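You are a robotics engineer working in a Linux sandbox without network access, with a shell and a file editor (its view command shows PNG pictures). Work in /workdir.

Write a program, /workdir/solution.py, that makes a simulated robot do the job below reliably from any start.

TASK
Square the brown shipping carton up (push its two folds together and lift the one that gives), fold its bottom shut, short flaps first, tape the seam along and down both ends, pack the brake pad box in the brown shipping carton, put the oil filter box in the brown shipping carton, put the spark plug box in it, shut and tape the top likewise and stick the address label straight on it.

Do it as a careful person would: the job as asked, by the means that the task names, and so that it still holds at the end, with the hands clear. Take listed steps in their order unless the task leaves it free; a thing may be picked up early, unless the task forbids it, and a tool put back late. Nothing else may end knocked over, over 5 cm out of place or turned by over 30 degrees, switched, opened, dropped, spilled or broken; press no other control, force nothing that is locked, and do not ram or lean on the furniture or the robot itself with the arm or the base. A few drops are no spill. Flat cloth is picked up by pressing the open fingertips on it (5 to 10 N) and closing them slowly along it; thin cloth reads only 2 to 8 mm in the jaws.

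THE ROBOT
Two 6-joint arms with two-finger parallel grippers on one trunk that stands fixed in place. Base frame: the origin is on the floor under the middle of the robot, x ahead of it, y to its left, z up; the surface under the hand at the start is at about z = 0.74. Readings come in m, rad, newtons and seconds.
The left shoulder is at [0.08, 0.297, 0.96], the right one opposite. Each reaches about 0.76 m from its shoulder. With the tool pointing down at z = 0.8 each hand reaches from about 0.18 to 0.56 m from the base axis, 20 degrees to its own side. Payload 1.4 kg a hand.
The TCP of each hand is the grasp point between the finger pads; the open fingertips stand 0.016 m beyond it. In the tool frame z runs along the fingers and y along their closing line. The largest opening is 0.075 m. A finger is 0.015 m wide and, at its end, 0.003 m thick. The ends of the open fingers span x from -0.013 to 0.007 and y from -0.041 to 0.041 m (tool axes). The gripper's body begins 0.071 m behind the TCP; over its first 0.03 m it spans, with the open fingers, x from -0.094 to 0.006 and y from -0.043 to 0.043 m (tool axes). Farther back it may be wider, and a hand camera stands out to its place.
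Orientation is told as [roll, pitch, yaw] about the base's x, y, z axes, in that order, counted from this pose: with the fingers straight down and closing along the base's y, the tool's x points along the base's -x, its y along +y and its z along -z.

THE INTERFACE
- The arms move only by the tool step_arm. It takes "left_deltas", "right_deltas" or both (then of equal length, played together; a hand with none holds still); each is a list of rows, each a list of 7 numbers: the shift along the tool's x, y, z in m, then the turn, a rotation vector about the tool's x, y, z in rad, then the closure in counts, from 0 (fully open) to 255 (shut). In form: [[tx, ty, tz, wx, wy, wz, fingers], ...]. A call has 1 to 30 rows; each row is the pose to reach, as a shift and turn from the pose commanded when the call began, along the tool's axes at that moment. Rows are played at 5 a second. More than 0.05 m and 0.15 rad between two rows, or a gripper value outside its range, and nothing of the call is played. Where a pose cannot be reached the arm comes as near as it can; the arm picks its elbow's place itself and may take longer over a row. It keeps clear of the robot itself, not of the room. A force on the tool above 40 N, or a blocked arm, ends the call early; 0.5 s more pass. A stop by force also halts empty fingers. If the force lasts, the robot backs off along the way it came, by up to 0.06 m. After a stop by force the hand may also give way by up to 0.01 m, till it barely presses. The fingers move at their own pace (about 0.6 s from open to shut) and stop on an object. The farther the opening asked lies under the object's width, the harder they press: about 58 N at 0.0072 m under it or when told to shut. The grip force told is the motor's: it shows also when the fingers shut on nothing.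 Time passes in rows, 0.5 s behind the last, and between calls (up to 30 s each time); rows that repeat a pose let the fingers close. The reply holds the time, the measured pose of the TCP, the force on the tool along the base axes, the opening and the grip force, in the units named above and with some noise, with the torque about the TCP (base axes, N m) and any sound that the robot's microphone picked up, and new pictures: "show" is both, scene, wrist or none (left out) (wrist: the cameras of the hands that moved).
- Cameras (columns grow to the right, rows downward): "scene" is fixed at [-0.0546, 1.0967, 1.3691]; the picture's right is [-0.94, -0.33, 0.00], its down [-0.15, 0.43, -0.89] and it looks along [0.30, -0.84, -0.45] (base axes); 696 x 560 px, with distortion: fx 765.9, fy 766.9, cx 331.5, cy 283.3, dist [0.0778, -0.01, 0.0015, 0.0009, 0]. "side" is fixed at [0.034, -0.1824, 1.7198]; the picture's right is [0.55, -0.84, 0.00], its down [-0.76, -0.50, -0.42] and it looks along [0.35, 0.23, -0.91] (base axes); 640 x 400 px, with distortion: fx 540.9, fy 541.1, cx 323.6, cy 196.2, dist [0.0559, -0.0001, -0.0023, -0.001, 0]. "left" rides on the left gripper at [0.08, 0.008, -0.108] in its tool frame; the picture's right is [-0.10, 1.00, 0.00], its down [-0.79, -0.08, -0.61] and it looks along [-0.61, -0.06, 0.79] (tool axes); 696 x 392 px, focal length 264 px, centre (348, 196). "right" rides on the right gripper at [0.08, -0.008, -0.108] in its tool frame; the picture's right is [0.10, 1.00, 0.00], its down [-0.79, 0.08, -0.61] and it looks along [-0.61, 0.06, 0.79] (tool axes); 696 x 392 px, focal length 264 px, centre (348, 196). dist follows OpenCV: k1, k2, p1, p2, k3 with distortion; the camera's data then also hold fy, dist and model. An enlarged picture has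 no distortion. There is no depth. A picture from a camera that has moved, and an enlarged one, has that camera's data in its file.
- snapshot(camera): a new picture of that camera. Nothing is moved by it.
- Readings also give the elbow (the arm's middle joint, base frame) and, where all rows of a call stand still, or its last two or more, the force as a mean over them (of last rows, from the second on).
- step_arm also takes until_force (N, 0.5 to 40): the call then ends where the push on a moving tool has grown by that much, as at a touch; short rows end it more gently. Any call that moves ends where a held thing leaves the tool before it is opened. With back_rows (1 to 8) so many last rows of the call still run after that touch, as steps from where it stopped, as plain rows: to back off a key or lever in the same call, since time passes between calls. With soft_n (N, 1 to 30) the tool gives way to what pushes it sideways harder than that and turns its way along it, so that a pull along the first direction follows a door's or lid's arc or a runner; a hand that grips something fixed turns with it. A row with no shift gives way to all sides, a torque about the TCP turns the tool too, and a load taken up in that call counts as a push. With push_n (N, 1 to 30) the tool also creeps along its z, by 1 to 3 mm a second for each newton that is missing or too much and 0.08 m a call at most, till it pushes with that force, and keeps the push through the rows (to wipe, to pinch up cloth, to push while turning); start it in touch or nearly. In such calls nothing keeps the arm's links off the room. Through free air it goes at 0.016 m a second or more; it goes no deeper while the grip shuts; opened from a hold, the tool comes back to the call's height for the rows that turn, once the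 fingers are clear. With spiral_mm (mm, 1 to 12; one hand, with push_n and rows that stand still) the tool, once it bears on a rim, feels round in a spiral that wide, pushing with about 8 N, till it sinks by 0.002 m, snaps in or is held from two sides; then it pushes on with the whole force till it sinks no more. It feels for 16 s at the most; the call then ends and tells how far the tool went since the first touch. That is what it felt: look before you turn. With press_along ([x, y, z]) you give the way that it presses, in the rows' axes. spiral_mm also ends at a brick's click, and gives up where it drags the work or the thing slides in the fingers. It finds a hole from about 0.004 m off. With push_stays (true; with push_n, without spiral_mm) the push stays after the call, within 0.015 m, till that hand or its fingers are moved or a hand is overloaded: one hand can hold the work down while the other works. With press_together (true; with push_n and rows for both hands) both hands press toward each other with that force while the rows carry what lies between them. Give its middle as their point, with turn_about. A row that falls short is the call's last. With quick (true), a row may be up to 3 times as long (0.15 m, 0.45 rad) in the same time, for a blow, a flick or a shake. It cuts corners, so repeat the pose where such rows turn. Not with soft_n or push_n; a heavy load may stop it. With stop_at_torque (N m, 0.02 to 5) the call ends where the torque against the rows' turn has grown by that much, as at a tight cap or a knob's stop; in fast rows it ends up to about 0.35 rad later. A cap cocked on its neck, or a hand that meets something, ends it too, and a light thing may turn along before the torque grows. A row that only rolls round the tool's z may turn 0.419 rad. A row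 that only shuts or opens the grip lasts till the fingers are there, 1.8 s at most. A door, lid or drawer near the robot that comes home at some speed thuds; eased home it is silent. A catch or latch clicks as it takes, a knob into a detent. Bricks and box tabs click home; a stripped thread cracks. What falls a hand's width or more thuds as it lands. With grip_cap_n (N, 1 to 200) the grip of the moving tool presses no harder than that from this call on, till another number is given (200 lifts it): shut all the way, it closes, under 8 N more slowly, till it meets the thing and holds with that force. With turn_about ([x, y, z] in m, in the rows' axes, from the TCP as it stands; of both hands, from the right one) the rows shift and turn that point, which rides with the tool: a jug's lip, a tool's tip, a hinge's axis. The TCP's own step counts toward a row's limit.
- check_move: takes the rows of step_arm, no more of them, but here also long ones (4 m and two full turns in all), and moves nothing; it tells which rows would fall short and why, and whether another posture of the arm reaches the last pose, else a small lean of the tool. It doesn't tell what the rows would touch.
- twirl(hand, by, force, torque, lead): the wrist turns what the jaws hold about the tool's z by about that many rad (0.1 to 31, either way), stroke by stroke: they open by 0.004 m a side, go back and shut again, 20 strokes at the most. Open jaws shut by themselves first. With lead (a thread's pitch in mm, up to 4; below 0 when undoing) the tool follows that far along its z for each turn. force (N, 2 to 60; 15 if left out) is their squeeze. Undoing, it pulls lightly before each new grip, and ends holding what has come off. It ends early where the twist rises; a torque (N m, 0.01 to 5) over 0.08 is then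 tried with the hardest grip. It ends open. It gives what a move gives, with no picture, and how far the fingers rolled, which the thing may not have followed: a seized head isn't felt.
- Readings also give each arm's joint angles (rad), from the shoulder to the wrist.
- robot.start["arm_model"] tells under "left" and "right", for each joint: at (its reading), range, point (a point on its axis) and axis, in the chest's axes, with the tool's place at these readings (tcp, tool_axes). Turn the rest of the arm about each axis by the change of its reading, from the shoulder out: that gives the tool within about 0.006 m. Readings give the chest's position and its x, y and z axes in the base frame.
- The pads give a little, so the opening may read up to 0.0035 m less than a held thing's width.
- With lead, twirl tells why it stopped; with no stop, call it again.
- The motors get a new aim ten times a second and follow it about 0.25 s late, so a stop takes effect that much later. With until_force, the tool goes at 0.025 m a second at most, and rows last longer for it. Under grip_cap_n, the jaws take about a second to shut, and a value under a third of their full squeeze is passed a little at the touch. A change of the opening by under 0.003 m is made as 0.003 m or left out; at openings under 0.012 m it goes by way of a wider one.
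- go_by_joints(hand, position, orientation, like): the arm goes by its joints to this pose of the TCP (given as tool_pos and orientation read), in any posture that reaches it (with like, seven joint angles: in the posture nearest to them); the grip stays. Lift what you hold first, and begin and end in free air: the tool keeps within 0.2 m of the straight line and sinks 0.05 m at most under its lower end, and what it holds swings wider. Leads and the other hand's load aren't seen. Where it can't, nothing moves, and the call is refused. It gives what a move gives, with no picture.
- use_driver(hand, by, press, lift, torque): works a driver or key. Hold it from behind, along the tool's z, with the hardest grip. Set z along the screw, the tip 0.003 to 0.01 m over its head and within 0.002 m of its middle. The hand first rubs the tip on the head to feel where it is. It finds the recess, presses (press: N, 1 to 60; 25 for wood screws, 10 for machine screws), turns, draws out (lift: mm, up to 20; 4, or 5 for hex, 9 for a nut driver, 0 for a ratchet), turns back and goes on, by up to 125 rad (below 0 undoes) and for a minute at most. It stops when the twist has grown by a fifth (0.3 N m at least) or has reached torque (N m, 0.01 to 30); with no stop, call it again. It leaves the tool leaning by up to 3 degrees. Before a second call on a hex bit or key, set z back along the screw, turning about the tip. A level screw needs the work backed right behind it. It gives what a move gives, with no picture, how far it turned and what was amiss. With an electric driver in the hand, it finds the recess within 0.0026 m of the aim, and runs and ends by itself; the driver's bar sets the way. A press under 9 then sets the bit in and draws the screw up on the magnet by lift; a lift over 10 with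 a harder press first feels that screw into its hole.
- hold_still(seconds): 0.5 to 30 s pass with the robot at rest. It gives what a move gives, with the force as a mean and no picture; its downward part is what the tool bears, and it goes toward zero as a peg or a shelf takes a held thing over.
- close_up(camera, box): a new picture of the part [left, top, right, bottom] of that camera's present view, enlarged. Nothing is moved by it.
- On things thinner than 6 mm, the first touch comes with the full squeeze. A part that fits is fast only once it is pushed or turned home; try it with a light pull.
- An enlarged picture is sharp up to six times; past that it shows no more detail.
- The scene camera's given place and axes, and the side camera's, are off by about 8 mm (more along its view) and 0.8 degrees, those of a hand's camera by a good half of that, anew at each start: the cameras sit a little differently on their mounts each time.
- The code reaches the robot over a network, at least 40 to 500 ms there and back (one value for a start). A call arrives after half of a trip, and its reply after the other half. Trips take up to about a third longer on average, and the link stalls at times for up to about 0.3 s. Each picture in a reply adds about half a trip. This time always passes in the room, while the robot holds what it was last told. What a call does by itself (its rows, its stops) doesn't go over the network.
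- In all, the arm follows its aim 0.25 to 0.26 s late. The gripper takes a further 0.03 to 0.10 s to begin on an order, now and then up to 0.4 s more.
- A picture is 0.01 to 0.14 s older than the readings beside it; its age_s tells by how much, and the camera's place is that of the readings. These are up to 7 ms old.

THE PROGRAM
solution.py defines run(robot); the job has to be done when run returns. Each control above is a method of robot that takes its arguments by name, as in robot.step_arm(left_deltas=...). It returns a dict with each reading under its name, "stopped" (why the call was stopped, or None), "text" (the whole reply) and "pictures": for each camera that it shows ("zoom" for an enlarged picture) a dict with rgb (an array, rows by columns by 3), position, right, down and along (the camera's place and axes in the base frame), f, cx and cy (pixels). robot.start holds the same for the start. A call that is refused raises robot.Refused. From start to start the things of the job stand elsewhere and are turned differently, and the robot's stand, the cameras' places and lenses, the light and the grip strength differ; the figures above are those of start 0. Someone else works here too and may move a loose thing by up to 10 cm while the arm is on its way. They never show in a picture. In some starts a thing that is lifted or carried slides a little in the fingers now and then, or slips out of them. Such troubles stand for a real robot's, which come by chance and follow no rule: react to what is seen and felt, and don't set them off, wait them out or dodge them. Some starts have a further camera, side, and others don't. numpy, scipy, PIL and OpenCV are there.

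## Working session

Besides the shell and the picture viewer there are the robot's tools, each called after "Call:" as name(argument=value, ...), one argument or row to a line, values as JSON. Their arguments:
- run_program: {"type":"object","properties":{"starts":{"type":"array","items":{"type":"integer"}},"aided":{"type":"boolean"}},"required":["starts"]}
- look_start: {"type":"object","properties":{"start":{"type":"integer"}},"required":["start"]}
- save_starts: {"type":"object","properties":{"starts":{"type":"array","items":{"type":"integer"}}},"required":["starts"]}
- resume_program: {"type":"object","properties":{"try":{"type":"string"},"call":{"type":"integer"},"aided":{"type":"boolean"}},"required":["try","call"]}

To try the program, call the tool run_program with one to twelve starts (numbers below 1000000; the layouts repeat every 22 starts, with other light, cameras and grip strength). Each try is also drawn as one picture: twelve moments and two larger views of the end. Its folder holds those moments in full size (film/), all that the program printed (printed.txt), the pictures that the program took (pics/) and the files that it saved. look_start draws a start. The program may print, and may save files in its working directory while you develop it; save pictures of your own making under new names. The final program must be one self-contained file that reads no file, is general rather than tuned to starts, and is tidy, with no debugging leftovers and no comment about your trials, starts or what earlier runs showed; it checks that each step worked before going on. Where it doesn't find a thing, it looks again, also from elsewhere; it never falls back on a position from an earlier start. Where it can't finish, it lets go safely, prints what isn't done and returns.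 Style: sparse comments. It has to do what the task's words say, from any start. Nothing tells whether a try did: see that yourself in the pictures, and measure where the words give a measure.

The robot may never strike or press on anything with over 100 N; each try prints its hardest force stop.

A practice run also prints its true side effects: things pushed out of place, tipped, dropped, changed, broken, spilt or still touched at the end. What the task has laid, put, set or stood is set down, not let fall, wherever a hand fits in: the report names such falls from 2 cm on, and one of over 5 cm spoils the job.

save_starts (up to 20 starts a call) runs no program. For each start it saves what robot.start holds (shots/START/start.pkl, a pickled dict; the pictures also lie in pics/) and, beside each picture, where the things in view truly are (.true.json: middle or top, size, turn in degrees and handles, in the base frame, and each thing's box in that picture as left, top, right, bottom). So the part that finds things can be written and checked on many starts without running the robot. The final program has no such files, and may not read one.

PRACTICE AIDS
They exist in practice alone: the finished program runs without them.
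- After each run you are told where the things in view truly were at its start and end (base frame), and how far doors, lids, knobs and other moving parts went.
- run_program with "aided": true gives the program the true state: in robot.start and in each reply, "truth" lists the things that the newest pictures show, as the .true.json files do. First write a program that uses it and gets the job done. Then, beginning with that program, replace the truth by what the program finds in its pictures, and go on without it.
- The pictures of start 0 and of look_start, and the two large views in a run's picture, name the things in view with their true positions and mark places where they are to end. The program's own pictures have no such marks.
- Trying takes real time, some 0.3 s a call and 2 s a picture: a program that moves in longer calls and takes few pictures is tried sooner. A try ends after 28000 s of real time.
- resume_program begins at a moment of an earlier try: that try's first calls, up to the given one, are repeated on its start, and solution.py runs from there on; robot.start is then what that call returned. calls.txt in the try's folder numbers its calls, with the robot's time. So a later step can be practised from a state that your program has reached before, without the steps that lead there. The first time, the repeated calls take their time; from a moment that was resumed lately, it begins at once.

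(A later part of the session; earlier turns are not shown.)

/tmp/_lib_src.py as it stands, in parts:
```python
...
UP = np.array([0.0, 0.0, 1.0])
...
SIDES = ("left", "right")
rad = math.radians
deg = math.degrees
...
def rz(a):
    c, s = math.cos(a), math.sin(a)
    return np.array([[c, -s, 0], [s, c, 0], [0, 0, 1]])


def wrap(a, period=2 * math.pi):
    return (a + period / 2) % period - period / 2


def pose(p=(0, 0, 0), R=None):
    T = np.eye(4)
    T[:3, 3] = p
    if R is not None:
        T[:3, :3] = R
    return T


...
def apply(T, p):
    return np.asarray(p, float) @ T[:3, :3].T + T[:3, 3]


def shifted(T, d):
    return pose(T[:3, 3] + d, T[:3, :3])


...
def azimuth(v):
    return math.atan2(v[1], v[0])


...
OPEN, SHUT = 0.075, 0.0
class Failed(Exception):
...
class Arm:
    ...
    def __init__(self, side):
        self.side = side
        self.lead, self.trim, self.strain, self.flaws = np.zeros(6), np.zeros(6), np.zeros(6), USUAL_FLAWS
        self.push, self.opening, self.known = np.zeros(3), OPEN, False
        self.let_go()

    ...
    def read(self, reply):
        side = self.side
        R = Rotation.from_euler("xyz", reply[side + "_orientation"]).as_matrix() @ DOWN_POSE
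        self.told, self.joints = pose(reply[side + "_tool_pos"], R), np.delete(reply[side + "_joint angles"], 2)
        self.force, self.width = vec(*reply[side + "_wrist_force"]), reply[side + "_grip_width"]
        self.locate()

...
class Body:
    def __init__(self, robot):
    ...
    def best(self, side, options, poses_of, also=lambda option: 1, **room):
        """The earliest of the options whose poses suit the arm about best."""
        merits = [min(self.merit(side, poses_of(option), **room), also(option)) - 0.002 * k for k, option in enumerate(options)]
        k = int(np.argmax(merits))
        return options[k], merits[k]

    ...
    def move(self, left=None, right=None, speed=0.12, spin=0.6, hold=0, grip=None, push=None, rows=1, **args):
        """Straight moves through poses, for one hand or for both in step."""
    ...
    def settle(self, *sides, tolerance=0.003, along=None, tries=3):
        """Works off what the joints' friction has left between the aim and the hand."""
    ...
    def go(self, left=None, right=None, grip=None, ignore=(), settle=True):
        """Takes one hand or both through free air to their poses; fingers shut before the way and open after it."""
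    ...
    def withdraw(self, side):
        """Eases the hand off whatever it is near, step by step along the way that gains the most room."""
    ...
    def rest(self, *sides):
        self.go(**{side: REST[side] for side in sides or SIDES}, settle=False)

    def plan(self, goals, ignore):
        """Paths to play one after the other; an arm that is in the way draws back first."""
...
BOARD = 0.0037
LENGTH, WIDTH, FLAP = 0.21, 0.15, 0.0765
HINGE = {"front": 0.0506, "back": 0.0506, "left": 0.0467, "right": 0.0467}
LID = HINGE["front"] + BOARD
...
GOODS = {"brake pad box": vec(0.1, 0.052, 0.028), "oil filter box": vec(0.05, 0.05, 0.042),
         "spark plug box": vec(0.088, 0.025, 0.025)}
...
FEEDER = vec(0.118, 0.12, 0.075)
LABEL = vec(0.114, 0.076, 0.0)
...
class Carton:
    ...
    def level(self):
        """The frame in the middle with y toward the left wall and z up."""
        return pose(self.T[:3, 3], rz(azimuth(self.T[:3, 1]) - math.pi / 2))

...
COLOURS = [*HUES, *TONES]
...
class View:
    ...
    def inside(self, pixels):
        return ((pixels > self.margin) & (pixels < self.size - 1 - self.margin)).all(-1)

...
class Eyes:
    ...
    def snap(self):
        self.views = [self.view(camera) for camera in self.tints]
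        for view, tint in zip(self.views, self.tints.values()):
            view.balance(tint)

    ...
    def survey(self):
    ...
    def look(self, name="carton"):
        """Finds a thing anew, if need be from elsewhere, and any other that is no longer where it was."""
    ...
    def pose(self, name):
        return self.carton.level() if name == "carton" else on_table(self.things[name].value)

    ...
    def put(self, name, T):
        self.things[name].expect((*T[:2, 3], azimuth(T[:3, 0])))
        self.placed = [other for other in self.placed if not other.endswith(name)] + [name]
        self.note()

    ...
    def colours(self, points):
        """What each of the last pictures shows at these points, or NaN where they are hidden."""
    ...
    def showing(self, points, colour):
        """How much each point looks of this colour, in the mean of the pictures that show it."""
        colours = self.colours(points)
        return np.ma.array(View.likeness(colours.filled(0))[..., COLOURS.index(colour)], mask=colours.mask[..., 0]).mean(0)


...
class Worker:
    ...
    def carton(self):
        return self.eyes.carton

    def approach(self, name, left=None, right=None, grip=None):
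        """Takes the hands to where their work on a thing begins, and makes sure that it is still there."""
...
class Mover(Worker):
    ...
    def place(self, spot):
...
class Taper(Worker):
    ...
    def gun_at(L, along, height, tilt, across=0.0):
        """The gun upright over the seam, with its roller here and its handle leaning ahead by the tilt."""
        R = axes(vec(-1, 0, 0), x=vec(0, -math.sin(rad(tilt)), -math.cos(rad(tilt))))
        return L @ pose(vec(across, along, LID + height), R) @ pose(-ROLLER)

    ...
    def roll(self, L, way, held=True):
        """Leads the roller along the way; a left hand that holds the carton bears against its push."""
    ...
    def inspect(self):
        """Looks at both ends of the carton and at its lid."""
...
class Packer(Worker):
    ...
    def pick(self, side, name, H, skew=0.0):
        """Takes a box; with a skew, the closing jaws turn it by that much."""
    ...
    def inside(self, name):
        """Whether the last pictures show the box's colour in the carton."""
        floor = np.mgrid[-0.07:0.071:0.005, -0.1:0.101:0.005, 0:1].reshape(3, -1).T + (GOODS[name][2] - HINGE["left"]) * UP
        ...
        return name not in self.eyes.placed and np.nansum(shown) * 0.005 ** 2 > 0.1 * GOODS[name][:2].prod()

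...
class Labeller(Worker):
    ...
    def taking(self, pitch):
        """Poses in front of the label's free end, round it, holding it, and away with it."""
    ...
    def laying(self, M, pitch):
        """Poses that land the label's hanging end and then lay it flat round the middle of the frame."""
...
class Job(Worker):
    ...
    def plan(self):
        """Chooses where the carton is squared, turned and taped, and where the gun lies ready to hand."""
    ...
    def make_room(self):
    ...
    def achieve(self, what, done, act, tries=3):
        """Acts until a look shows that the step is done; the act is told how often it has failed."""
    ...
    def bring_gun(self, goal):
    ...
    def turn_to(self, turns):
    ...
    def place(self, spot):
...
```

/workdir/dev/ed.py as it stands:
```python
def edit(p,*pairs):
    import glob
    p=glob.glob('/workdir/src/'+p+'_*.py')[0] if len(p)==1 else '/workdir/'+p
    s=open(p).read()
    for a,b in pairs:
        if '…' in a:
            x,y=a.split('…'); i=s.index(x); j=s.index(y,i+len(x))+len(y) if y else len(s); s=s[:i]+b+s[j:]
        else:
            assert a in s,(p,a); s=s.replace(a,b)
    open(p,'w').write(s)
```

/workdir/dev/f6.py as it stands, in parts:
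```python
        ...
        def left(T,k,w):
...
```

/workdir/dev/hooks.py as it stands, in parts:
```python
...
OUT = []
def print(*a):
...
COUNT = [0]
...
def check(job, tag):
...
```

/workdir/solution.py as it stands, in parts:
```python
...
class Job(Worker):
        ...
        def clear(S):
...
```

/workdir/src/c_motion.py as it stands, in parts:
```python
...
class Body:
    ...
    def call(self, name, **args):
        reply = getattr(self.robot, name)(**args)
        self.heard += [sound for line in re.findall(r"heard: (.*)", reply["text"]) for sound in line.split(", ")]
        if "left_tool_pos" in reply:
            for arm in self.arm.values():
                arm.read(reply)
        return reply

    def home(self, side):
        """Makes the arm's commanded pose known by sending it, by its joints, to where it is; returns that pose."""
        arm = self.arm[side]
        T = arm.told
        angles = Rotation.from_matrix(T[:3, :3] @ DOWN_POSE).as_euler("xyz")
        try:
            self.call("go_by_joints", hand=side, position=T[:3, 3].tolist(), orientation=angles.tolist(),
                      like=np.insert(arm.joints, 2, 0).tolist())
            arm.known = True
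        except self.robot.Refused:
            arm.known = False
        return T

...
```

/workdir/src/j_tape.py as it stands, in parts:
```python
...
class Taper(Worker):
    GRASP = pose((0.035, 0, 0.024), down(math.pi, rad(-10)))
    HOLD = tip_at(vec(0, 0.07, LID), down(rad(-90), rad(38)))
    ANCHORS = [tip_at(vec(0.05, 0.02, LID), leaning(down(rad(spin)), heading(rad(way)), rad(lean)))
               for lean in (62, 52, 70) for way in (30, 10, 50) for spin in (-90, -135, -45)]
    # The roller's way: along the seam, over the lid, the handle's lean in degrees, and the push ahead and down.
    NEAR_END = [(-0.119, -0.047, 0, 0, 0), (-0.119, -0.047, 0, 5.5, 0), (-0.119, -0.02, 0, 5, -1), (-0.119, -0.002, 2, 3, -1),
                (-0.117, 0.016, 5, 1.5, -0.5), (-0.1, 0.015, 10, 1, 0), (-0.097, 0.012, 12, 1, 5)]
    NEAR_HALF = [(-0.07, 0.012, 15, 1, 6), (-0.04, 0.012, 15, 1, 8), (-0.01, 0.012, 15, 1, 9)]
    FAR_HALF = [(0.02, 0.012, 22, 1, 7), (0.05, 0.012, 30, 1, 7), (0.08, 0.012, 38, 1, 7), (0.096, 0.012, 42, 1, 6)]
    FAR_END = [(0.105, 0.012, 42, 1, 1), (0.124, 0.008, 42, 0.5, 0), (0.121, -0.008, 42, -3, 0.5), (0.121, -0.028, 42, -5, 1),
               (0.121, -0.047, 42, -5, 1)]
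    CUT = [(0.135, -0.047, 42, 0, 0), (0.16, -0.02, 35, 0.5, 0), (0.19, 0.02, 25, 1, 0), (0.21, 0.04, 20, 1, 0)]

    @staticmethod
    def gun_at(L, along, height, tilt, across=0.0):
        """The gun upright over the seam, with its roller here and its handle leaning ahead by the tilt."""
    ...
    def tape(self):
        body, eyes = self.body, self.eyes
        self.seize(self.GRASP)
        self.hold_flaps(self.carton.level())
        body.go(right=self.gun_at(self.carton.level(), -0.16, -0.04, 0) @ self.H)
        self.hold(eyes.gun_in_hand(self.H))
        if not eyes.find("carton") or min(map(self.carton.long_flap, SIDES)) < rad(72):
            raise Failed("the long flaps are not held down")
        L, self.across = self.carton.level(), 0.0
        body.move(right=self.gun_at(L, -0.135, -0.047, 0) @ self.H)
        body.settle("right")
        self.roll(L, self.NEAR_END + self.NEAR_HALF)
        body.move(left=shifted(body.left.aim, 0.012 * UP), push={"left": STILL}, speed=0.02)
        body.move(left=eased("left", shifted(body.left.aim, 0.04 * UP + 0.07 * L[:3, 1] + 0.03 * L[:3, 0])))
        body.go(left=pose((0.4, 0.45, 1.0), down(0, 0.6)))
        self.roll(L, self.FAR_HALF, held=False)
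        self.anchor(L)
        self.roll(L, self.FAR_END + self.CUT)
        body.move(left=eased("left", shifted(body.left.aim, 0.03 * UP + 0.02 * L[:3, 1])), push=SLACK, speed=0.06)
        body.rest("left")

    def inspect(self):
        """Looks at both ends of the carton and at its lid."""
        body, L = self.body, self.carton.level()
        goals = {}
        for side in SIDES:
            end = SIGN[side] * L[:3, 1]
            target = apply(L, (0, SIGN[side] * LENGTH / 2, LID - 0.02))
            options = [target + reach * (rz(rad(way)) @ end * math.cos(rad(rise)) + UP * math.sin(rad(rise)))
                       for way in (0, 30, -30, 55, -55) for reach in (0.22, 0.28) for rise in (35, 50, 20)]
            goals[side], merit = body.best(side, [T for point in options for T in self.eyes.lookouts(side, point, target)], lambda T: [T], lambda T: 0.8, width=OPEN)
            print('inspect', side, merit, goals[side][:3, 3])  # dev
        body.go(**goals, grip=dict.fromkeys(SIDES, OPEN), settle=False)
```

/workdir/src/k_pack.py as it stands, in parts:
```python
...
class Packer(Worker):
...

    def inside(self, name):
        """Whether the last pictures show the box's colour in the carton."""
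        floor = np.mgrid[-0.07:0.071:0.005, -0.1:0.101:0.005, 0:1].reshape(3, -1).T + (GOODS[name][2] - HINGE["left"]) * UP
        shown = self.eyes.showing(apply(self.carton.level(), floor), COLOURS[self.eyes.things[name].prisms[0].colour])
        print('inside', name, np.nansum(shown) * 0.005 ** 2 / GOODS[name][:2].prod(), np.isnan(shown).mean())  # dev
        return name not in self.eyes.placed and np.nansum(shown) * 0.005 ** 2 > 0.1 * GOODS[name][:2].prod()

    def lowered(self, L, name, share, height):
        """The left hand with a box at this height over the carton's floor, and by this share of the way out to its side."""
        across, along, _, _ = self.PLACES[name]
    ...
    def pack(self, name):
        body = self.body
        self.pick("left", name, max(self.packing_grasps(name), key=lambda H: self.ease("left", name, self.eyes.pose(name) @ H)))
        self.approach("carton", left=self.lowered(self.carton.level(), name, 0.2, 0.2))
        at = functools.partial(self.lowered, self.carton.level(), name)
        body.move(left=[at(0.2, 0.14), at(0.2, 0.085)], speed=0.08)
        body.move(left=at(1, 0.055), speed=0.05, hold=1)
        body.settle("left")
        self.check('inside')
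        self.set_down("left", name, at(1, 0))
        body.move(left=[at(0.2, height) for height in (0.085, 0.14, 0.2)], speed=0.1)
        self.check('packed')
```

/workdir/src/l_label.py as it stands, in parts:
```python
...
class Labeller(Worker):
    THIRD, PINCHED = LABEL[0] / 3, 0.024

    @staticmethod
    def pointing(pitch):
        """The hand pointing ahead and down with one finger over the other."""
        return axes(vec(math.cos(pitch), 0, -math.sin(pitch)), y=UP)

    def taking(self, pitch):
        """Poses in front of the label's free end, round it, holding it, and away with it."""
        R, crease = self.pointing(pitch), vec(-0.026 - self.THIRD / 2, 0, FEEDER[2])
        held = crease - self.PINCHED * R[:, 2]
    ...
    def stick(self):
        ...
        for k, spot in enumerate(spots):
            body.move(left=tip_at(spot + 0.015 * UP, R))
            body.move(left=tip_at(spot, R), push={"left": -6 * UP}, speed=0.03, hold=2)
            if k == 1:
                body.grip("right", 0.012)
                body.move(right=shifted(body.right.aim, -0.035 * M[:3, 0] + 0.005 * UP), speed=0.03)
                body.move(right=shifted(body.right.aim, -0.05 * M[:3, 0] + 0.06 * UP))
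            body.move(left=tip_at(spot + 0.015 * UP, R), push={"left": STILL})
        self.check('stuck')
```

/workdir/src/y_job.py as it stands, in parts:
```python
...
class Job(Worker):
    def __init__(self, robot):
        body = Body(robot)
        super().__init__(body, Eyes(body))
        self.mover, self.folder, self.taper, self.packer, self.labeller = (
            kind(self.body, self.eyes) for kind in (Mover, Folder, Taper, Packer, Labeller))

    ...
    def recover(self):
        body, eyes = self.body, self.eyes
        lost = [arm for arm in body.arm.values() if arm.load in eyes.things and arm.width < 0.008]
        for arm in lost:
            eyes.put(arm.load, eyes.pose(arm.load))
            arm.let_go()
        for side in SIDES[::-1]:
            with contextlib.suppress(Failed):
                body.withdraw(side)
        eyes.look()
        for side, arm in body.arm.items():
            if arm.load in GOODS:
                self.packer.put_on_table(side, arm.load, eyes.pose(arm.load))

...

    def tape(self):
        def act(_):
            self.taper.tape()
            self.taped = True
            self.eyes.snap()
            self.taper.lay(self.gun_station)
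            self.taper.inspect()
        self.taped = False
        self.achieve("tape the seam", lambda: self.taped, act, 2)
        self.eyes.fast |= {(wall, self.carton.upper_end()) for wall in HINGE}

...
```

View /tmp/m.png

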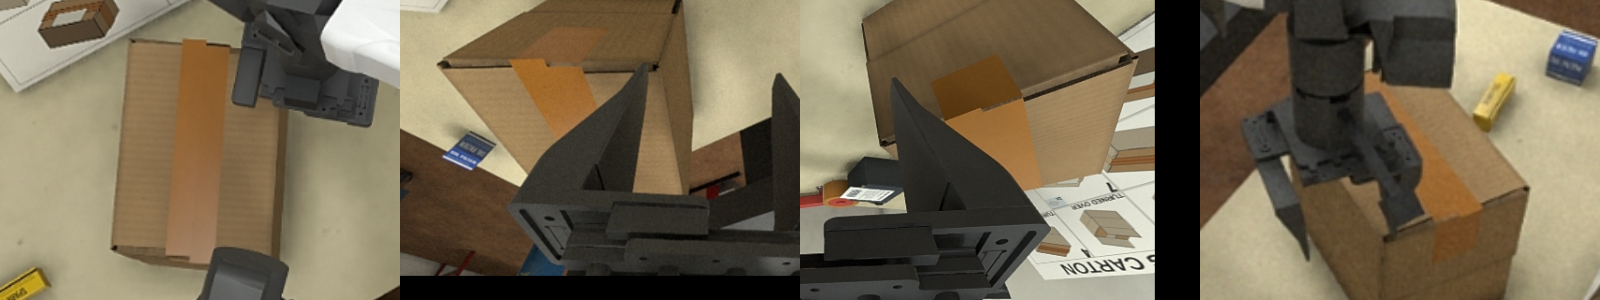

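```bash
cd /workdir/dev; cat ../src/i_fold.py; sed -n '/^def near/,/^def eased/p' ../src/a_geom.py | head -40; grep -n "^def \|^[A-Z_, ]* = " ../src/a_geom.py ../src/b_arm.py | cut -c1-150
```

```text
# ---------------------------------------------------------------- squaring and folding

class Folder(Worker):
    @staticmethod
    def on_fold(B, angle):
        """The right hand with its fingertips on the fold between the right and back walls, at this wall angle."""
        R = rx(rad(np.interp(deg(angle), (0, 90, 150), (28, 35, 15)))) @ down(0, rad(15))
        return B @ tip_at(vec(0, -LENGTH / 2 - WIDTH * math.cos(angle), BOARD + WIDTH * math.sin(angle)), R, TIP + (0, 0.003, 0))

    @staticmethod
    def backstop(B):
        return B @ tip_at(vec(0, LENGTH / 2 + 0.014, 0), rx(rad(-28)) @ down(0, rad(15)))

    def bend(self, B, start, end, along, backstop=False, speed=0.07):
        """Carries the fold along its arc, bearing on the right wall toward its hinge."""
        wall = B[:3, :3] @ vec(0, -math.cos(end), math.sin(end))
        across = B[:3, :3] @ vec(0, math.sin(end), math.cos(end))
        push = {"right": -along * wall + (3.5 * min(1.0, end) if end > start else 0) * across}
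        if backstop:
            push["left"] = -0.8 * (push["right"] @ B[:3, 1]) * B[:3, 1] - 3 * UP
        angles = np.linspace(start, end, 2 + int(abs(end - start) / 0.15))[1:]
        return self.body.move(right=[self.on_fold(B, a) for a in angles], push=push, speed=speed)

    def open_carton(self, height):
        """Pushes the two folds together and lifts the right one; returns the floor frame if the walls came upright."""
        body, B = self.body, self.carton.floor()
        y, stop = B[:3, 1], self.backstop(B)
        flat = self.carton.angle < rad(6)
        start = rad(2) if flat else self.carton.angle
        inward = y * math.cos(start) - UP * math.sin(start)
        beside = shifted(self.on_fold(B, start), -0.016 * inward)
        self.approach("carton", shifted(stop, 0.035 * UP), shifted(beside, 0.03 * UP), grip=FISTS)
        body.move(shifted(stop, 0.018 * UP), shifted(beside, 0.01 * UP), speed=0.05)
        for side in SIDES[:1 + flat]:
            body.touch(side, -0.03 * UP)
            if body.arm[side].tip[2] > TABLE + 0.009:
                raise Failed(f"the {side} hand does not get down to the table")
        lift = flat * (body.right.tip[2] + height - apply(beside, TIP)[2])
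        B = shifted(B, (apply(inv(B), body.left.tip)[1] - 0.003 - LENGTH / 2) * y + lift * UP)
        hook = self.on_fold(B, start)
        body.move(right=[shifted(beside, lift * UP), shifted(hook, -0.002 * inward)], push={"left": -3 * UP}, speed=0.03)
        body.move(right=shifted(hook, -0.007 * inward), speed=0.03, hold=1)
        body.settle("right", tolerance=0.0012, along=UP, tries=5 * flat)
        angle, force = start, 8.0
        for _ in range(16):
            aim = angle + min(angle - start, rad(20)) / 2 + rad(1.5) * (force > 8)
            self.bend(B, angle, aim, force, True, 0.03 + 0.06 * angle)
            fold = apply(inv(B), apply(body.right.pose, TIP + (0, 0.003, 0))) - (0, -LENGTH / 2, BOARD)
            before, angle = angle, math.atan2(fold[2], -fold[1])
            reach = np.linalg.norm(fold[1:]) - WIDTH
            self.check(f'open f={force:.0f} aim={deg(aim):.0f} angle={deg(angle):.1f} reach={reach:.3f} left={(body.left.tip - apply(body.left.aim, TIP)) @ y:.3f}')
            if reach < -0.022 or angle > rad(55):
                break
            force = min(force + 3.5, 26) if angle < rad(12) or reach > 0.004 else max(force - 4, 12)
        opened = angle > rad(55) and abs(reach) < 0.022
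        if opened:
            self.bend(B, angle, rad(90), 9, True)
            body.move(left=[shifted(stop, 0.02 * y + 0.02 * UP), shifted(stop, 0.17 * y + 0.16 * UP)], push={"left": STILL}, speed=0.2)
            return B
        body.move(*(shifted(body.arm[side].aim, (0.02 * SIGN[side] * y + 0.04 * UP)) for side in SIDES), push=SLACK, speed=0.05)
        return None

    def overbend(self, B):
        """Bends the walls well past upright, so that they spring back to about square."""
        body = self.body
        self.bend(B, rad(90), rad(115), 8)
        self.bend(B, rad(115), rad(146), 4)
        body.move(right=body.right.aim, hold=2)
        self.check('bent')
        self.bend(B, rad(146), rad(90), 2, speed=0.1)
        body.move(right=shifted(body.right.aim, 0.04 * UP - 0.02 * B[:3, 1]), push={"right": STILL})
        self.carton.T, self.carton.angle = pose((*B[:2, 3], TABLE + WIDTH / 2 + BOARD), B[:3, :3]), math.pi / 2
        self.check('free')

    @staticmethod
    def on_short_flap(L, side, angle, face=1, radius=0.055):
        """Fingertips on a short flap's outer face, or with a face of -1 on its inner one."""
        s, degrees = SIGN[side], deg(angle)
        roll = np.interp(degrees, (-50, 0, 100, 140), (40, 20, 20, 3)) if face > 0 else np.interp(degrees, (-50, 0), (10, 2))
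        inward, outward = vec(0, -s * math.sin(angle), math.cos(angle)), vec(0, s * math.cos(angle), math.sin(angle))
        point = vec(-0.026, s * (LENGTH + BOARD) / 2, HINGE[side]) + radius * inward + face * (BOARD / 2 + 0.002) * outward
        return L @ tip_at(point, rx(-s * rad(roll)) @ down(0, rad(np.interp(degrees, (90, 130), (15, 0)))))

    def sweep(self, L, start, end, face=1, **args):
        angles = np.radians(np.linspace(start, end, 2 + int(abs(end - start) / 15)))
        self.body.move(**{side: [self.on_short_flap(L, side, a, face) for a in angles] for side in SIDES}, **args)

    def fold_short(self, deepest):
        """Both hands fold the short flaps in, past level by as much as they will spring back."""
        body, L = self.body, self.carton.level()
        start = min(*self.carton.short_flaps(), 80)
        self.approach("carton", **{side: self.on_short_flap(L, side, rad(start - 22)) for side in SIDES}, grip=FISTS)
        self.sweep(L, start - 15, 90, speed=0.07)
        self.sweep(L, 90, deepest, speed=0.06)
        force = 2.5
        for _ in range(4):
            inward = {side: -L[:3, :3] @ vec(0, SIGN[side] * math.cos(rad(deepest)), math.sin(rad(deepest))) for side in SIDES}
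            body.move(push={side: force * inward[side] for side in SIDES}, hold=4)
            short = np.mean([(apply(arm.aim, TIP) - arm.tip) @ inward[side] for side, arm in body.arm.items()])
            force = np.clip(force + 250 * short, 0, 9)
            self.check(f'folded {short:.4f} {force:.1f}')
        for side, arm in body.arm.items():
            _, y, z = apply(inv(L), arm.tip)
            self.carton.flaps[side, self.carton.upper_end()] = 0.61 * (math.atan2(LENGTH / 2 - SIGN[side] * y, z - HINGE[side]) + 0.07)
        print('expected', self.carton.short_flaps())  # dev
        self.sweep(L, deepest, 120, speed=0.1, push=SLACK)
        self.sweep(L, 120, 30, speed=0.12)
        self.check('back')

    def spread_short(self):
        """Bends the short flaps outward to make room for a hand."""
        body, L = self.body, self.carton.level()
        inside = {side: self.on_short_flap(L, side, rad(22), -1) for side in SIDES}
        self.approach("carton", **{side: shifted(T, 0.06 * UP) for side, T in inside.items()}, grip=FISTS)
        body.move(**inside, speed=0.08)
        self.sweep(L, 10, -75, -1, speed=0.06, hold=15)
        self.check('spread')
        self.sweep(L, -75, -5, -1, speed=0.12)
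        body.move(**{side: shifted(arm.aim, 0.04 * UP) for side, arm in body.arm.items()})
        self.carton.flaps.update({(side, self.carton.upper_end()): rad(-35) for side in SIDES})
        self.check('back')

    def fold_long(self, side):
        """One hand folds the long flap on its side; the other backs the carton on the opposite flap, nearer to the hinge."""
        body, L, mate = self.body, self.carton.level(), OTHER[side]
        span = {"left": SHUT, "right": 0.06}
        angle, backed = self.carton.long_flap(side), self.carton.long_flap(mate)
        radius, low = 0.064, np.interp(backed, (0, rad(45)), (0.044, 0.026))

        def facing(hand, a):
            return L[:3, :3] @ vec(SIGN[hand] * math.cos(a), 0, math.sin(a))

        def point(hand, a, r):
            return apply(L, (SIGN[hand] * (WIDTH + BOARD) / 2, 0, HINGE["front"])) + r * facing(hand, a + math.pi / 2)

        def on_flap(hand, a, r, off=0.0, R=None):
            return poking(point(hand, a, r) + off * facing(hand, a), posture[hand] if R is None else R, -facing(hand, a), span[hand])

        def choose(hand, angles, r):
            options = [down(0, rad(pitch)) for pitch in (45, 38, 52, 30, 60)] if hand == "right" else [
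                leaning(down(rad(yaw), rad(pitch)), vec(1, 0, 0), rad(lean))
                for yaw in (0, -110, -90, -130) for pitch in (40, 15, 55) for lean in (20, 0, 35)]
            return body.best(hand, L[:3, :3] @ options, lambda R: [on_flap(hand, angles[0], r, 0.028, R)], width=span[hand],
                             also=lambda R: min(0.7, body.merit(hand, [on_flap(hand, a, r, 0, R) for a in angles], ("carton",), span[hand])))[0]
        posture = {side: choose(side, (angle, 0.8, 1.57), radius), mate: choose(mate, (backed,), low)}
        self.approach("carton", **{side: on_flap(side, angle, radius, 0.025), mate: on_flap(mate, backed, low, 0.025)}, grip=span)
        body.move(**{side: on_flap(side, angle, radius, 0.006), mate: on_flap(mate, backed, low, 0.006)}, speed=0.05, hold=1)
        body.settle(*SIDES, along=UP)
        angle, backed, force, give = angle + rad(6), backed + rad(8), 6.0, STILL
        body.move(**{side: on_flap(side, angle, radius), mate: on_flap(mate, backed, low)}, speed=0.05)
        for _ in range(12):
            aim, slant = angle + rad(14), min(backed, rad(50))
            push = {side: -force * facing(side, angle + rad(6)), mate: -force * math.cos(angle + rad(6)) / math.cos(slant) * facing(mate, slant)}
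            body.move(**{side: shifted(on_flap(side, aim, 0.064 - 0.006 * aim), give / 2)}, push=push, speed=0.06, hold=1, rows=2)
            give = ((body.arm[mate].tip - apply(body.arm[mate].aim, TIP)) @ L[:3, 0] - 0.002 * SIGN[side]) * L[:3, 0]
            tip = point(side, aim, 0.064 - 0.006 * aim) + body.arm[side].tip - apply(body.arm[side].aim, TIP) - give / 2 - point(side, 0, 0)
            radius = math.hypot(tip @ L[:3, 0], tip[2])
            angle = math.atan2(-tip @ facing(side, 0), tip[2]) - 0.002 / radius
            force = np.clip(force + 10 * (aim - angle - 0.05), 3, 15)
            self.check(f'fold {deg(angle):.0f} f={force:.1f} r={radius:.3f} give={give @ L[:3, 0]:.3f}')
            if angle > rad(62) or radius < 0.04:
                break
        L = shifted(L, give)
        if radius > 0.04 and angle > rad(62):
            radius, angle = min(radius, 0.066), math.pi / 2
            body.move(**{side: on_flap(side, angle, radius)}, push={side: -max(8, force) * UP, mate: STILL}, speed=0.05)
            body.move(**{mate: on_flap(mate, backed, low, 0.02)}, hold=12)
            self.check('flat')
        back = [on_flap(side, a, radius, 0.003) for a in np.linspace(angle, angle / 2, 4)]
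        body.move(**{side: back, mate: on_flap(mate, backed, low, 0.02)}, push=SLACK, speed=0.06)
        body.move(**{side: on_flap(side, angle / 2, radius, 0.045), mate: on_flap(mate, backed, low, 0.05)})
        self.carton.flaps[self.carton.long_wall(side), self.carton.upper_end()] = 0.55 * angle
        self.check('back')
def near(A, B, distance, angle):
    return (np.array(gap(A, B)) < (distance, angle)).all()


def axes(z, x=None, y=None):
    z = unit(z)
    if y is None:
        y = np.cross(z, x)
    y = unit(y - z * np.dot(y, z))
    return np.column_stack([np.cross(y, z), y, z])


def down(yaw=0.0, pitch=0.0):
    """Fingers down, turned by yaw; a positive pitch lifts them away from the camera's side."""
    return rz(yaw) @ ry(-pitch) @ DOWN_POSE


def heading(angle):
    return vec(math.cos(angle), math.sin(angle), 0)


def azimuth(v):
    return math.atan2(v[1], v[0])


def choose(options, merits_of, enough=1.0):
    """The earliest option whose worst merit is about the best, and that merit."""
    best = None, -math.inf
    for option in options:
        worst = enough
        for merit in merits_of(option):
            worst = min(worst, merit)
            if worst < best[1] + 0.01:
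                break
        else:
            best = option, worst
        if best[1] >= enough:
            break
    return best
../src/a_geom.py:14:UP = np.array([0.0, 0.0, 1.0])
../src/a_geom.py:15:DOWN_POSE = np.diag([-1.0, 1.0, -1.0])
../src/a_geom.py:16:SIDES = ("left", "right")
../src/a_geom.py:21:def vec(*a):
../src/a_geom.py:25:def unit(v):
../src/a_geom.py:30:def rot(v):
../src/a_geom.py:34:def rotvec(R):
../src/a_geom.py:38:def rx(a):
../src/a_geom.py:43:def ry(a):
../src/a_geom.py:48:def rz(a):
../src/a_geom.py:53:def wrap(a, period=2 * math.pi):
../src/a_geom.py:57:def pose(p=(0, 0, 0), R=None):
../src/a_geom.py:58:    T = np.eye(4)
../src/a_geom.py:65:def inv(T):
../src/a_geom.py:69:def apply(T, p):
../src/a_geom.py:73:def shifted(T, d):
../src/a_geom.py:77:def turned(T, point, turn):
../src/a_geom.py:78:    R = rot(turn)
../src/a_geom.py:82:def blend(A, B, t):
../src/a_geom.py:86:def gap(A, B):
../src/a_geom.py:90:def near(A, B, distance, angle):
../src/a_geom.py:94:def axes(z, x=None, y=None):
../src/a_geom.py:102:def down(yaw=0.0, pitch=0.0):
../src/a_geom.py:107:def heading(angle):
../src/a_geom.py:111:def azimuth(v):
../src/a_geom.py:115:def choose(options, merits_of, enough=1.0):
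../src/b_arm.py:5:BASE = {"left": vec(0.06, 0.3, 0.96), "right": vec(0.06, -0.3, 0.96)}
../src/b_arm.py:6:SIGN = {"left": 1.0, "right": -1.0}
../src/b_arm.py:7:OTHER = {"left": "right", "right": "left"}
../src/b_arm.py:8:UPPER, FORE, FORE_BEND = 0.264, math.hypot(0.245, 0.06), math.atan2(0.06, 0.245)
../src/b_arm.py:9:WRIST, HAND, OFFSET = 0.074, 0.1663, 0.044
../src/b_arm.py:10:LOW = vec(-2.583, -1.536, 0.035, -1.536, 0.035, -2.059)
../src/b_arm.py:11:HIGH = vec(3.019, 2.059, 3.054, 1.536, 3.107, 2.059)
../src/b_arm.py:12:SLOWNESS = vec(2.0, 1.8, 1.8, 1.4, 1.4, 1.3)
../src/b_arm.py:13:TIP = vec(-0.002, 0, 0.016)
../src/b_arm.py:14:REST = {"left": pose((0.3, 0.36, 1.0), down(rad(-45), 0.1)), "right": pose((0.3, -0.4, 1.0), down(rad(40), 0.1))}
../src/b_arm.py:17:def links(side, q):
../src/b_arm.py:31:    R = Rotation.from_euler("ZYX", np.stack([yaw, pitch, s * (q[:, 4] - math.pi / 2)], -1))
../src/b_arm.py:32:    R = (R * Rotation.from_euler("z", s * q[:, 5:6])).as_matrix()
../src/b_arm.py:33:    T = np.tile(np.eye(4), (len(q), 1, 1))
../src/b_arm.py:39:def tool(side, q):
../src/b_arm.py:43:def solve(side, T):
../src/b_arm.py:46:    R = T[:3, :3]
../src/b_arm.py:49:    M = rz(-yaw) @ R @ DOWN_POSE
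../src/b_arm.py:64:def jacobian(side, q):
../src/b_arm.py:66:    T = links(side, q + 1e-5 * np.eye(7, 6, -1))[-1]
../src/b_arm.py:67:    D = T[1:, :3, :3] @ T[0, :3, :3].T
../src/b_arm.py:72:HUB = {side: vec(0.43, 0.33 * SIGN[side], 1.05) for side in SIDES}
../src/b_arm.py:73:HUB_SHIFT = {side: jacobian(side, solve(side, pose(HUB[side], down(-0.4 * SIGN[side])))[0])[:3] for side in SIDES}
../src/b_arm.py:74:USUAL_FLAWS = vec(0, 0.006, 0, 0, 0, 0, 0, 0, 0, 0.0025, -0.011, 0.017, 0.02)
../src/b_arm.py:75:FLAW_SPREAD = vec(0.008, 0.003, 0.007, 0.038, 0.024, 0.036, 0.002, 0.001, 0.001, 0.003, 0.004, 0.005, 0.005)
../src/b_arm.py:78:def flawed(side, q, flaws):
../src/b_arm.py:85:def true_tool(side, q, flaws):
../src/b_arm.py:90:def tip_at(point, R, at=TIP):
../src/b_arm.py:94:def eased(side, T):
../src/b_arm.py:103:TABLE = 0.74
../src/b_arm.py:104:FINGER = np.array([(-0.006, 0.003, 0.013, 0.003), (0.003, 0.003, 0.013, 0.003),
../src/b_arm.py:111:PALM = np.array([(x, y, -0.084, 0.014) for x in np.linspace(-0.08, -0.008, 4) for y in np.linspace(-0.032, 0.032, 4)]
../src/b_arm.py:115:FIXED = {"table": (pose((0.8, 0, TABLE - 0.5)), vec(0.7, 1.2, 0.5)),
../src/b_arm.py:122:def hand_balls(width):
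../src/b_arm.py:127:def poking(point, R, way, width=0.0):
../src/b_arm.py:135:def arm_balls(side, q, carried, whole=False):
../src/b_arm.py:138:    P = [cross + 0.06 * axis, (cross + wrist) / 2 + 0.035 * axis, wrist]
../src/b_arm.py:148:def box_distance(points, box):
../src/b_arm.py:154:def ball_distance(points, radii, others, other_radii):
../src/b_arm.py:159:def duration(q0, q1):
../src/b_arm.py:163:def between(q0, q1):
../src/b_arm.py:167:def free_path(side, q0, q1, room):
../src/b_arm.py:175:        Q = between(a, b)
../src/b_arm.py:181:        Q = np.array([q for q, slack in (solve(side, T) for T in poses) if slack > 0.06]).reshape(-1, 6)
```

```bash
cd /workdir; grep -n "^inside\|heard\|MARK" runs/052_start9/out.txt | cut -c1-110 | tail -42; grep -n "read=" runs/052_start9/out.txt | cut -c1-75
```

```text
18:MARK 00_move 56 t 69.6
45:MARK 01_square 166 t 224.6
56:MARK 02_turn 187 t 250.2
64:MARK 03_fold 204 t 273.2
73:MARK 04_place 221 t 293.6
84:MARK 05_fold 247 t 332.4
103:MARK 06_fold 292 t 381.8
111:  msg 327 heard: rip
116:  msg 331 heard: rip
118:  msg 332 heard: rip
120:  msg 333 heard: rip
122:  msg 334 heard: rip
124:  msg 339 heard: rip
126:  msg 340 heard: rip
128:  msg 341 heard: rip
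130:  msg 342 heard: rip
136:  msg 350 heard: rip, snap
149:MARK 07_tape 383 t 528.4
158:MARK 08_place 404 t 561.2
169:MARK 09_turn 423 t 584.1
180:MARK 10_turn 444 t 611.4
185:MARK 11_spread 458 t 632.0
186:inside brake pad box 0.15181150022698484 0.056349873843566024
194:inside brake pad box 0.18293825019405535 0.010933557611438183
201:inside brake pad box 1.0784012065804174 0.012615643397813289
202:MARK 12_pack 517 t 714.9
203:inside oil filter box 0.10031351106005318 0.00672834314550042
207:inside oil filter box 0.1724548817527384 0.009251471825063078
214:inside oil filter box 0.9482849769882111 0.015138772077375946
215:MARK 13_pack 551 t 760.2
216:inside spark plug box 0.5516440161524693 0.0672834314550042
223:inside spark plug box 1.094151752677174 0.1808242220353238
224:MARK 14_pack 577 t 797.9
109:#325 -0.119 -0.047 read=[  -5 -116  -59] true=[  -2 -121  -56]: th=87 f
110:#326 -0.119 -0.047 read=[  -3 -115  -56] true=[  -3 -118  -54]: th=87 f
112:#327 -0.119 -0.02 read=[   3 -115  -24] true=[   3 -118  -22]: th=87 fb
113:#328 -0.119 -0.002 read=[   3 -114   -6] true=[   5 -117   -4]: th=87 f
114:#329 -0.117 0.016 read=[  3 -97  15] true=[  6 -99  14]: th=87 fb=90 bb
115:#330 -0.1 0.015 read=[  0 -87  15] true=[  3 -89  14]: th=87 fb=90 bb=9
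117:#331 -0.097 0.012 read=[  0 -87  16] true=[  3 -89  14]: th=87 fb=90 bb
119:#332 -0.07 0.012 read=[  1 -69  18] true=[  4 -72  13]: th=87 fb=90 bb=
121:#333 -0.04 0.012 read=[ -1 -47  17] true=[  1 -51  14]: th=87 fb=90 bb=
123:#334 -0.01 0.012 read=[ -1 -16  17] true=[  1 -19  14]: th=87 fb=90 bb=
125:#339 0.02 0.012 read=[ 2 24 17] true=[ 5 21 12]: th=87 fb=90 bb=90 lb=9
127:#340 0.05 0.012 read=[ 1 57 16] true=[ 3 54 13]: th=87 fb=90 bb=90 lb=9
129:#341 0.08 0.012 read=[ 1 82 16] true=[ 3 79 11]: th=87 fb=90 bb=90 lb=9
131:#342 0.096 0.012 read=[-1 97 14] true=[ 2 94 10]: th=87 fb=90 bb=90 lb=
133:#347 0.105 0.012 read=[ -3 110  13] true=[  2 108  11]: th=87 fb=90 bb=
134:#348 0.124 0.008 read=[  0 130   0] true=[  6 128  -2]: th=87 fb=90 bb=
135:#349 0.121 -0.008 read=[ -4 126 -16] true=[  0 127 -19]: th=87 fb=90 bb
137:#350 0.121 -0.028 read=[  0 126 -29] true=[  2 127 -32]: th=87 fb=90 bb
138:#351 0.121 -0.047 read=[ 12 125 -29] true=[  3 127 -32]: th=87 fb=90 bb
139:#352 0.135 -0.047 read=[ -4 133 -46] true=[-13 131 -48]: th=87 fb=90 bb
140:#353 0.16 -0.02 read=[ -3 164 -25] true=[-11 166 -28]: th=87 fb=90 bb=9
141:#354 0.19 0.02 read=[  5 204  13] true=[ -2 209  10]: th=87 fb=90 bb=90
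142:#355 0.21 0.04 read=[ -1 226  34] true=[ -8 229  30]: th=87 fb=90 bb=90
```

```bash
cd /workdir/dev; cat > /tmp/e.py <<'E'
import sys; sys.path.insert(0,'/workdir/dev')
from ed import edit
edit('j',('''    NEAR_END = [(-0.119, -0.047, 0, 0, 0)…(-0.01, 0.012, 15, 1, 9)]''','''    NEAR_END = [(-0.119, -0.047, 0, 0, 0), (-0.119, -0.047, 0, 5.5, 0), (-0.119, -0.02, 0, 5, -1), (-0.119, -0.002, 2, 3, -1),
                (-0.117, 0.016, 5, 1.5, -0.5), (-0.1, 0.015, 10, 1, 0)]
    NEAR_HALF = [(-0.097, 0.012, 12, 1, 5), (-0.07, 0.012, 15, 1, 6), (-0.04, 0.012, 15, 1, 8), (-0.01, 0.012, 15, 1, 9)]'''),
('''        L, self.across = self.carton.level(), 0.0
…self.NEAR_END + self.NEAR_HALF)''','''        L, self.across = self.carton.level(), 0.0
        self.start_strip(L)
        self.roll(L, self.NEAR_HALF)'''),
('''    def tape(self):''','''    def start_strip(self, L):
        """Rolls up the near end, harder each time until the tape is heard to unwind."""
        body = self.body
        for share in (1, 1.35, 1.7):
            body.move(right=[self.gun_at(L, -0.14, height, 0) @ self.H for height in (0.02, -0.047)[share == 1:]])
            body.settle("right")
            body.heard.clear()
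            self.roll(L, np.array(self.NEAR_END) * (1, 1, 1, share, 1))
            if "rip" in body.heard:
                return
        raise Failed("the tape does not stick")

    def tape(self):'''),
('''        """Looks at both ends of the carton and at its lid."""''','''        """Looks whether tape, which is redder than card, runs along the seam and down both ends."""'''),
('''        body.go(**goals, grip=dict.fromkeys(SIDES, OPEN), settle=False)
''','''        body.go(**goals, grip=dict.fromkeys(SIDES, OPEN), settle=False)
        self.eyes.look()
        way = [(sign * (LENGTH / 2 + BOARD), LID - 0.02) for sign in (-1, 1)] + [(along, LID) for along in np.linspace(-0.09, 0.09, 5)]
        points = [[(across, *spot) for across in (-0.008, 0, 0.008, -0.05, -0.042, 0.042, 0.05)] for spot in way]
        red = self.eyes.colours(apply(self.carton.level(), points))[..., 0]
        redder = (np.ma.median(red[..., :3], -1) - np.ma.median(red[..., 3:], -1)).max(0)
        print('redder', (100 * redder).round())  # dev
        return redder.min() > 0.04
'''))
edit('k',('''    def inside(self, name):…GOODS[name][:2].prod()

    def lowered''','''    def inside(self, name):
        """Whether the box has left the table and the hand, and the last pictures show its colour in the carton."""
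        floor = np.mgrid[-0.07:0.071:0.005, -0.1:0.101:0.005, 0:1].reshape(3, -1).T + (GOODS[name][2] - HINGE["left"]) * UP
        shown = self.eyes.showing(apply(self.carton.level(), floor), COLOURS[self.eyes.things[name].prisms[0].colour])
        share = (shown.filled(0) > 0.6).sum() * 0.005 ** 2 / GOODS[name][:2].prod()
        print('inside', name, share, shown.mask.mean())  # dev
        return name not in (*self.eyes.placed, self.body.left.load) and share > 0.15

    def lowered'''),
('''        self.pick("left", name, max(self.packing_grasps''','''        if body.left.load != name:
            self.pick("left", name, max(self.packing_grasps'''))
edit('l',('''    def stick(self):…        self.eyes.snap()
''','''    def seen_on(self, T, half):
        """The points of a level rectangle that look like the label, in its frame, and their share of the label's area."""
        points = np.mgrid[-half[0]:half[0]:0.003, -half[1]:half[1]:0.003, 0:1].reshape(3, -1).T
        shown = self.eyes.showing(apply(T, points), "white")
        print('label seen', (shown > 0.5).sum() * 0.003 ** 2 / LABEL[:2].prod(), shown.mask.mean())  # dev
        return points[shown.filled(0) > 0.5], (shown.filled(0) > 0.5).sum() * 0.003 ** 2 / LABEL[:2].prod()

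    def stuck(self):
        points, share = self.seen_on(shifted(self.carton.level(), LID * UP), (WIDTH / 2, LENGTH / 2))
        if share > 0.3:  # dev
            way = np.linalg.svd(points - points.mean(0), False)[2][0]  # dev
            print('label at', points.mean(0), deg(wrap(azimuth(way) - math.pi / 2, math.pi)))  # dev
        return not self.body.right.load and share > 0.3

    def take(self):
        body = self.body
        pitch, merit = body.best("right", np.radians([30, 38, 46, 54, 62]), self.taking, ignore=("feeder",), width=0.035)
        print('label', deg(pitch), merit)  # dev
        self.approach("feeder", right=self.taking(pitch)[0], grip={"right": 0.035})
        self.seen_on(self.eyes.pose("feeder") @ pose((-0.0265, 0, FEEDER[2])), LABEL / 2)  # dev
        _, around, holding, *away = self.taking(pitch)
        body.move(right=around, speed=0.03, hold=1)
        body.move(right=holding, grip={"right": SHUT}, rows=3, hold=4)
        body.move(right=away, speed=0.05)
        body.right.load, body.right.carried = "label", np.array([(0, -0.015, 0.07, 0.045)])
        self.eyes.snap()  # dev
        self.seen_on(self.eyes.pose("feeder") @ pose((-0.0265, 0, FEEDER[2])), LABEL / 2)  # dev

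    def stick(self):
        body = self.body
        if not body.right.load:
            self.take()
        M = self.carton.level() @ self.SPOT
        pitch, merit = body.best("right", np.radians([38, 30, 46]), lambda pitch: self.laying(M, pitch), ignore=("carton",), width=0.012)
        print('lay', deg(pitch), merit)  # dev
        self.approach("carton", right=self.laying(M, pitch)[0])
        M = self.carton.level() @ self.SPOT
        lowering = self.laying(M, pitch)
'''),
('''    THIRD, PINCHED = LABEL[0] / 3, 0.024
''','''    THIRD, PINCHED = LABEL[0] / 3, 0.024
    SPOT = pose((-0.032, 0, LID), rz(rad(90)))
'''),
('''        self.check('stuck')''','''        self.check('stuck')
        body.rest()'''))
edit('y',('''        lost = [arm for arm in body.arm.values() if arm.load in eyes.things and arm.width < 0.008]
…        eyes.look()
''','''        lost = {arm.load: arm for arm in body.arm.values() if arm.load in eyes.things and arm.width < 0.008}
        for name, arm in lost.items():
            eyes.put(name, eyes.pose(name))
            arm.let_go()
        for side in SIDES[::-1]:
            with contextlib.suppress(Failed):
                body.withdraw(side)
        eyes.look()
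        for name in lost:
            eyes.take(name)
            if name not in GOODS or not self.packer.inside(name):
                eyes.put(name, eyes.pose(name))
                eyes.look(name)
'''),
('''    def tape(self):…act, 2)
''','''    def tape(self):
        def done():
            if min(map(self.carton.long_flap, SIDES)) < rad(80):
                return False
            self.bring_gun(self.gun_station)
            return self.taper.inspect()
        self.achieve("tape the seam", done, lambda _: self.taper.tape())
'''),
('''    def run(self):…''','''    def prepare(self):
        self.eyes.survey()
        self.plan()
        self.bring_gun(self.gun_station)
        self.make_room()

    def turn_over(self):
        self.place(self.turn_spot)
        self.turn_to(2)
        self.turn_to(3)

    def label(self):
        self.place(self.turn_spot)
        self.achieve("stick the label on", self.labeller.stuck, lambda _: self.labeller.stick())

    def let_go(self):
        """Sets down what the hands hold and takes them clear."""
        for step in (self.recover, lambda: self.gun_home is None or self.bring_gun(self.gun_home), self.body.rest):
            with contextlib.suppress(Failed):
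                step()

    def run(self):
        steps = {"find the things and make room": self.prepare,
                 "square the carton": self.square,
                 "turn its bottom up": lambda: self.turn_to(1),
                 "fold the bottom shut": self.shut,
                 "tape the bottom": self.tape,
                 "turn the carton over": self.turn_over,
                 "pack the goods": self.pack,
                 "fold the top shut": self.shut,
                 "tape the top": self.tape,
                 "put the tape gun back": lambda: self.bring_gun(self.gun_home),
                 "stick the label on": self.label}
        for k, step in enumerate(steps.values()):
            try:
                step()
            except Failed as trouble:
                print(f"Stopped: {trouble}. Not done: {', '.join(list(steps)[k:])}.")
                return self.let_go()
        print("The carton is packed, taped and labelled.")
'''),
('''        super().__init__(body, Eyes(body))
''','''        super().__init__(body, Eyes(body))
        self.gun_home = None
'''))
E
python3 /tmp/e.py; cat > ../src/z_run.py <<'E'


def run(robot):
    Job(robot).run()
E
cat k3.py | head -70
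```

```text
from fake import *
def one(s):
    job=fresh(s); t=time.time()
    try: job.run()
    except Exception as x: OUT.append('!! '+repr(x)+' '+str([f'{f.name}:{f.lineno}' for f in traceback.extract_tb(x.__traceback__)][1:]))
    open(f'/tmp/fake{s}.txt','w').write('\n'.join(OUT))
    return f'== {s} clock {CLOCK[0]:.0f} cpu {time.time()-t:.0f}\n'+''.join(l[:150]+'\n' for l in dict.fromkeys(OUT) if '!!' in l or 'no path' in l or 'trying' in l)
from multiprocessing import Pool
print(''.join(Pool(2).map(one,list(map(int,sys.argv[1:])) or range(22),1)))
```

```bash
cd /workdir/dev; cat fake.py
```

```text
"""Offline stand-in: arms follow their aims exactly, looks confirm what is expected."""
from lib import *
import lib, time
exec(open('/workdir/dev/hooks.py').read(), vars(lib))
from lib import *
print=builtins.print
CLOCK=[0.0]
def fake_call(self, name, **kw):
    COUNT[0]+=1
    n=max([len(kw.get(s+'_deltas',[])) for s in SIDES]); CLOCK[0]+=n/5+0.8
    for a in self.arm.values():
        a.pose=a.aim.copy(); a.q=a.aim_q.copy(); a.width=a.width if a.load else a.opening
        if solve(a.side,a.aim)[1]<0 and not getattr(a,'warned',0)==COUNT[0]-1: lib.print('  !! unreachable',a.side,a.aim[:3,3],round(solve(a.side,a.aim)[1],2),[f.name for f in traceback.extract_stack()][-6:-3])
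        if solve(a.side,a.aim)[1]<0: a.warned=COUNT[0]
    return {'stopped':None,'pictures':{},'text':''}
Body.call=fake_call
def fake_touch(self, side, way, force=7):
    self.move(**{side: shifted(self.arm[side].aim, 0.55*way)}); return True
def fake_grip(self, side, opening, force=200):
    self.move(grip={side:opening}); a=self.arm[side]; e=JOB[0].eyes
    if opening==0: a.width=min([(np.linalg.norm(e.pose(n)[:3,3]-a.tip),GOODS[n][1] if n in GOODS else 0.02) for n in ('gun',*GOODS)])[1]
    return a.width
Body.touch,Body.grip=fake_touch,fake_grip
Worker.check=Job.check=Worker.gun_report=lambda job,tag:None
Worker.mark=Job.mark=lambda job,tag:lib.print('MARK',tag)
Eyes.survey=Eyes.snap=lambda e:e.note()
Eyes.find=lambda e,n:True
Eyes.gun_in_hand=lambda e,H:H
Eyes.showing=lambda e,points,colour:np.ones(len(points))
def fresh(s):
    class R: start=lib.start(s)
    job=Job(R); JOB[:]=[job]; OUT.clear(); CLOCK[0]=0; e=job.eyes
    values,e.lens=pickle.load(open('/workdir/dev/layouts.pkl','rb'))[s]
    for n,v in values.items(): e.things[n].expect(v); e.things[n].seen=np.ones((1,2)); e.placed.append(n)
    e.note(); return job
```

```bash
cd /workdir/dev; cat > /tmp/e.py <<'E'
import sys; sys.path.insert(0,'/workdir/dev')
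from ed import edit
edit('c',('''        reply = getattr(self.robot, name)(**args)
''','''        try:
            reply = getattr(self.robot, name)(**args)
        except self.robot.Refused as refusal:
            raise Failed(refusal) from None
'''),('''        except self.robot.Refused:
            arm.known = False''','''        except Failed:
            arm.known = False'''))
s=open('fake.py').read()
s=s.replace("Eyes.showing=lambda e,points,colour:np.ones(len(points))","""Eyes.showing=lambda e,points,colour:np.ma.array(np.ones(len(points))*(colour!='white' or any(l.startswith('press') for l in OUT)),mask=np.zeros(len(points),bool))
Eyes.colours=lambda e,points:np.ma.array([np.zeros(np.shape(points))+(np.arange(7)<3)[:,None]])""").replace("    COUNT[0]+=1\n","    COUNT[0]+=1; self.heard.append('rip')\n")
open('fake.py','w').write(s)
s=open('k3.py').read().replace("or 'trying' in l","or 'trying' in l or 'Stopped' in l");open('k3.py','w').write(s)
E
python3 /tmp/e.py; time python3 k3.py
```

```text
== 0 clock 827 cpu 23
== 1 clock 826 cpu 13
== 2 clock 809 cpu 18
== 3 clock 821 cpu 12
== 4 clock 801 cpu 20
== 5 clock 832 cpu 20
  !! unreachable right [ 0.5213 -0.2118  0.821 ] -0.01 ['<lambda>', 'place', 'carry']
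== 6 clock 824 cpu 17
  !! unreachable left [0.4306 0.0628 0.8264] -0.05 ['<lambda>', 'pack', 'set_down']
== 7 clock 845 cpu 13
== 8 clock 808 cpu 21
== 9 clock 803 cpu 11
== 10 clock 836 cpu 13
== 11 clock 844 cpu 13
== 12 clock 809 cpu 23
== 13 clock 821 cpu 12
== 14 clock 831 cpu 23
== 15 clock 824 cpu 24
== 16 clock 630 cpu 25
  no path left 0.0s start spark plug box 0.038 goal other arm -0.051 slack 0.69
trying to place the carton: the hands cannot reach the carton's ends
Stopped: could not place the carton. Not done: fold the top shut, tape the top, put the tape gun back, stick the label on.
== 17 clock 838 cpu 14
  no path left 0.0s start other arm 0.029 goal other arm -0.026 slack 0.84
== 18 clock 806 cpu 13
== 19 clock 821 cpu 12
== 20 clock 816 cpu 14
== 21 clock 820 cpu 22

real	3m17.495s
user	6m4.919s
sys	0m8.299s
```

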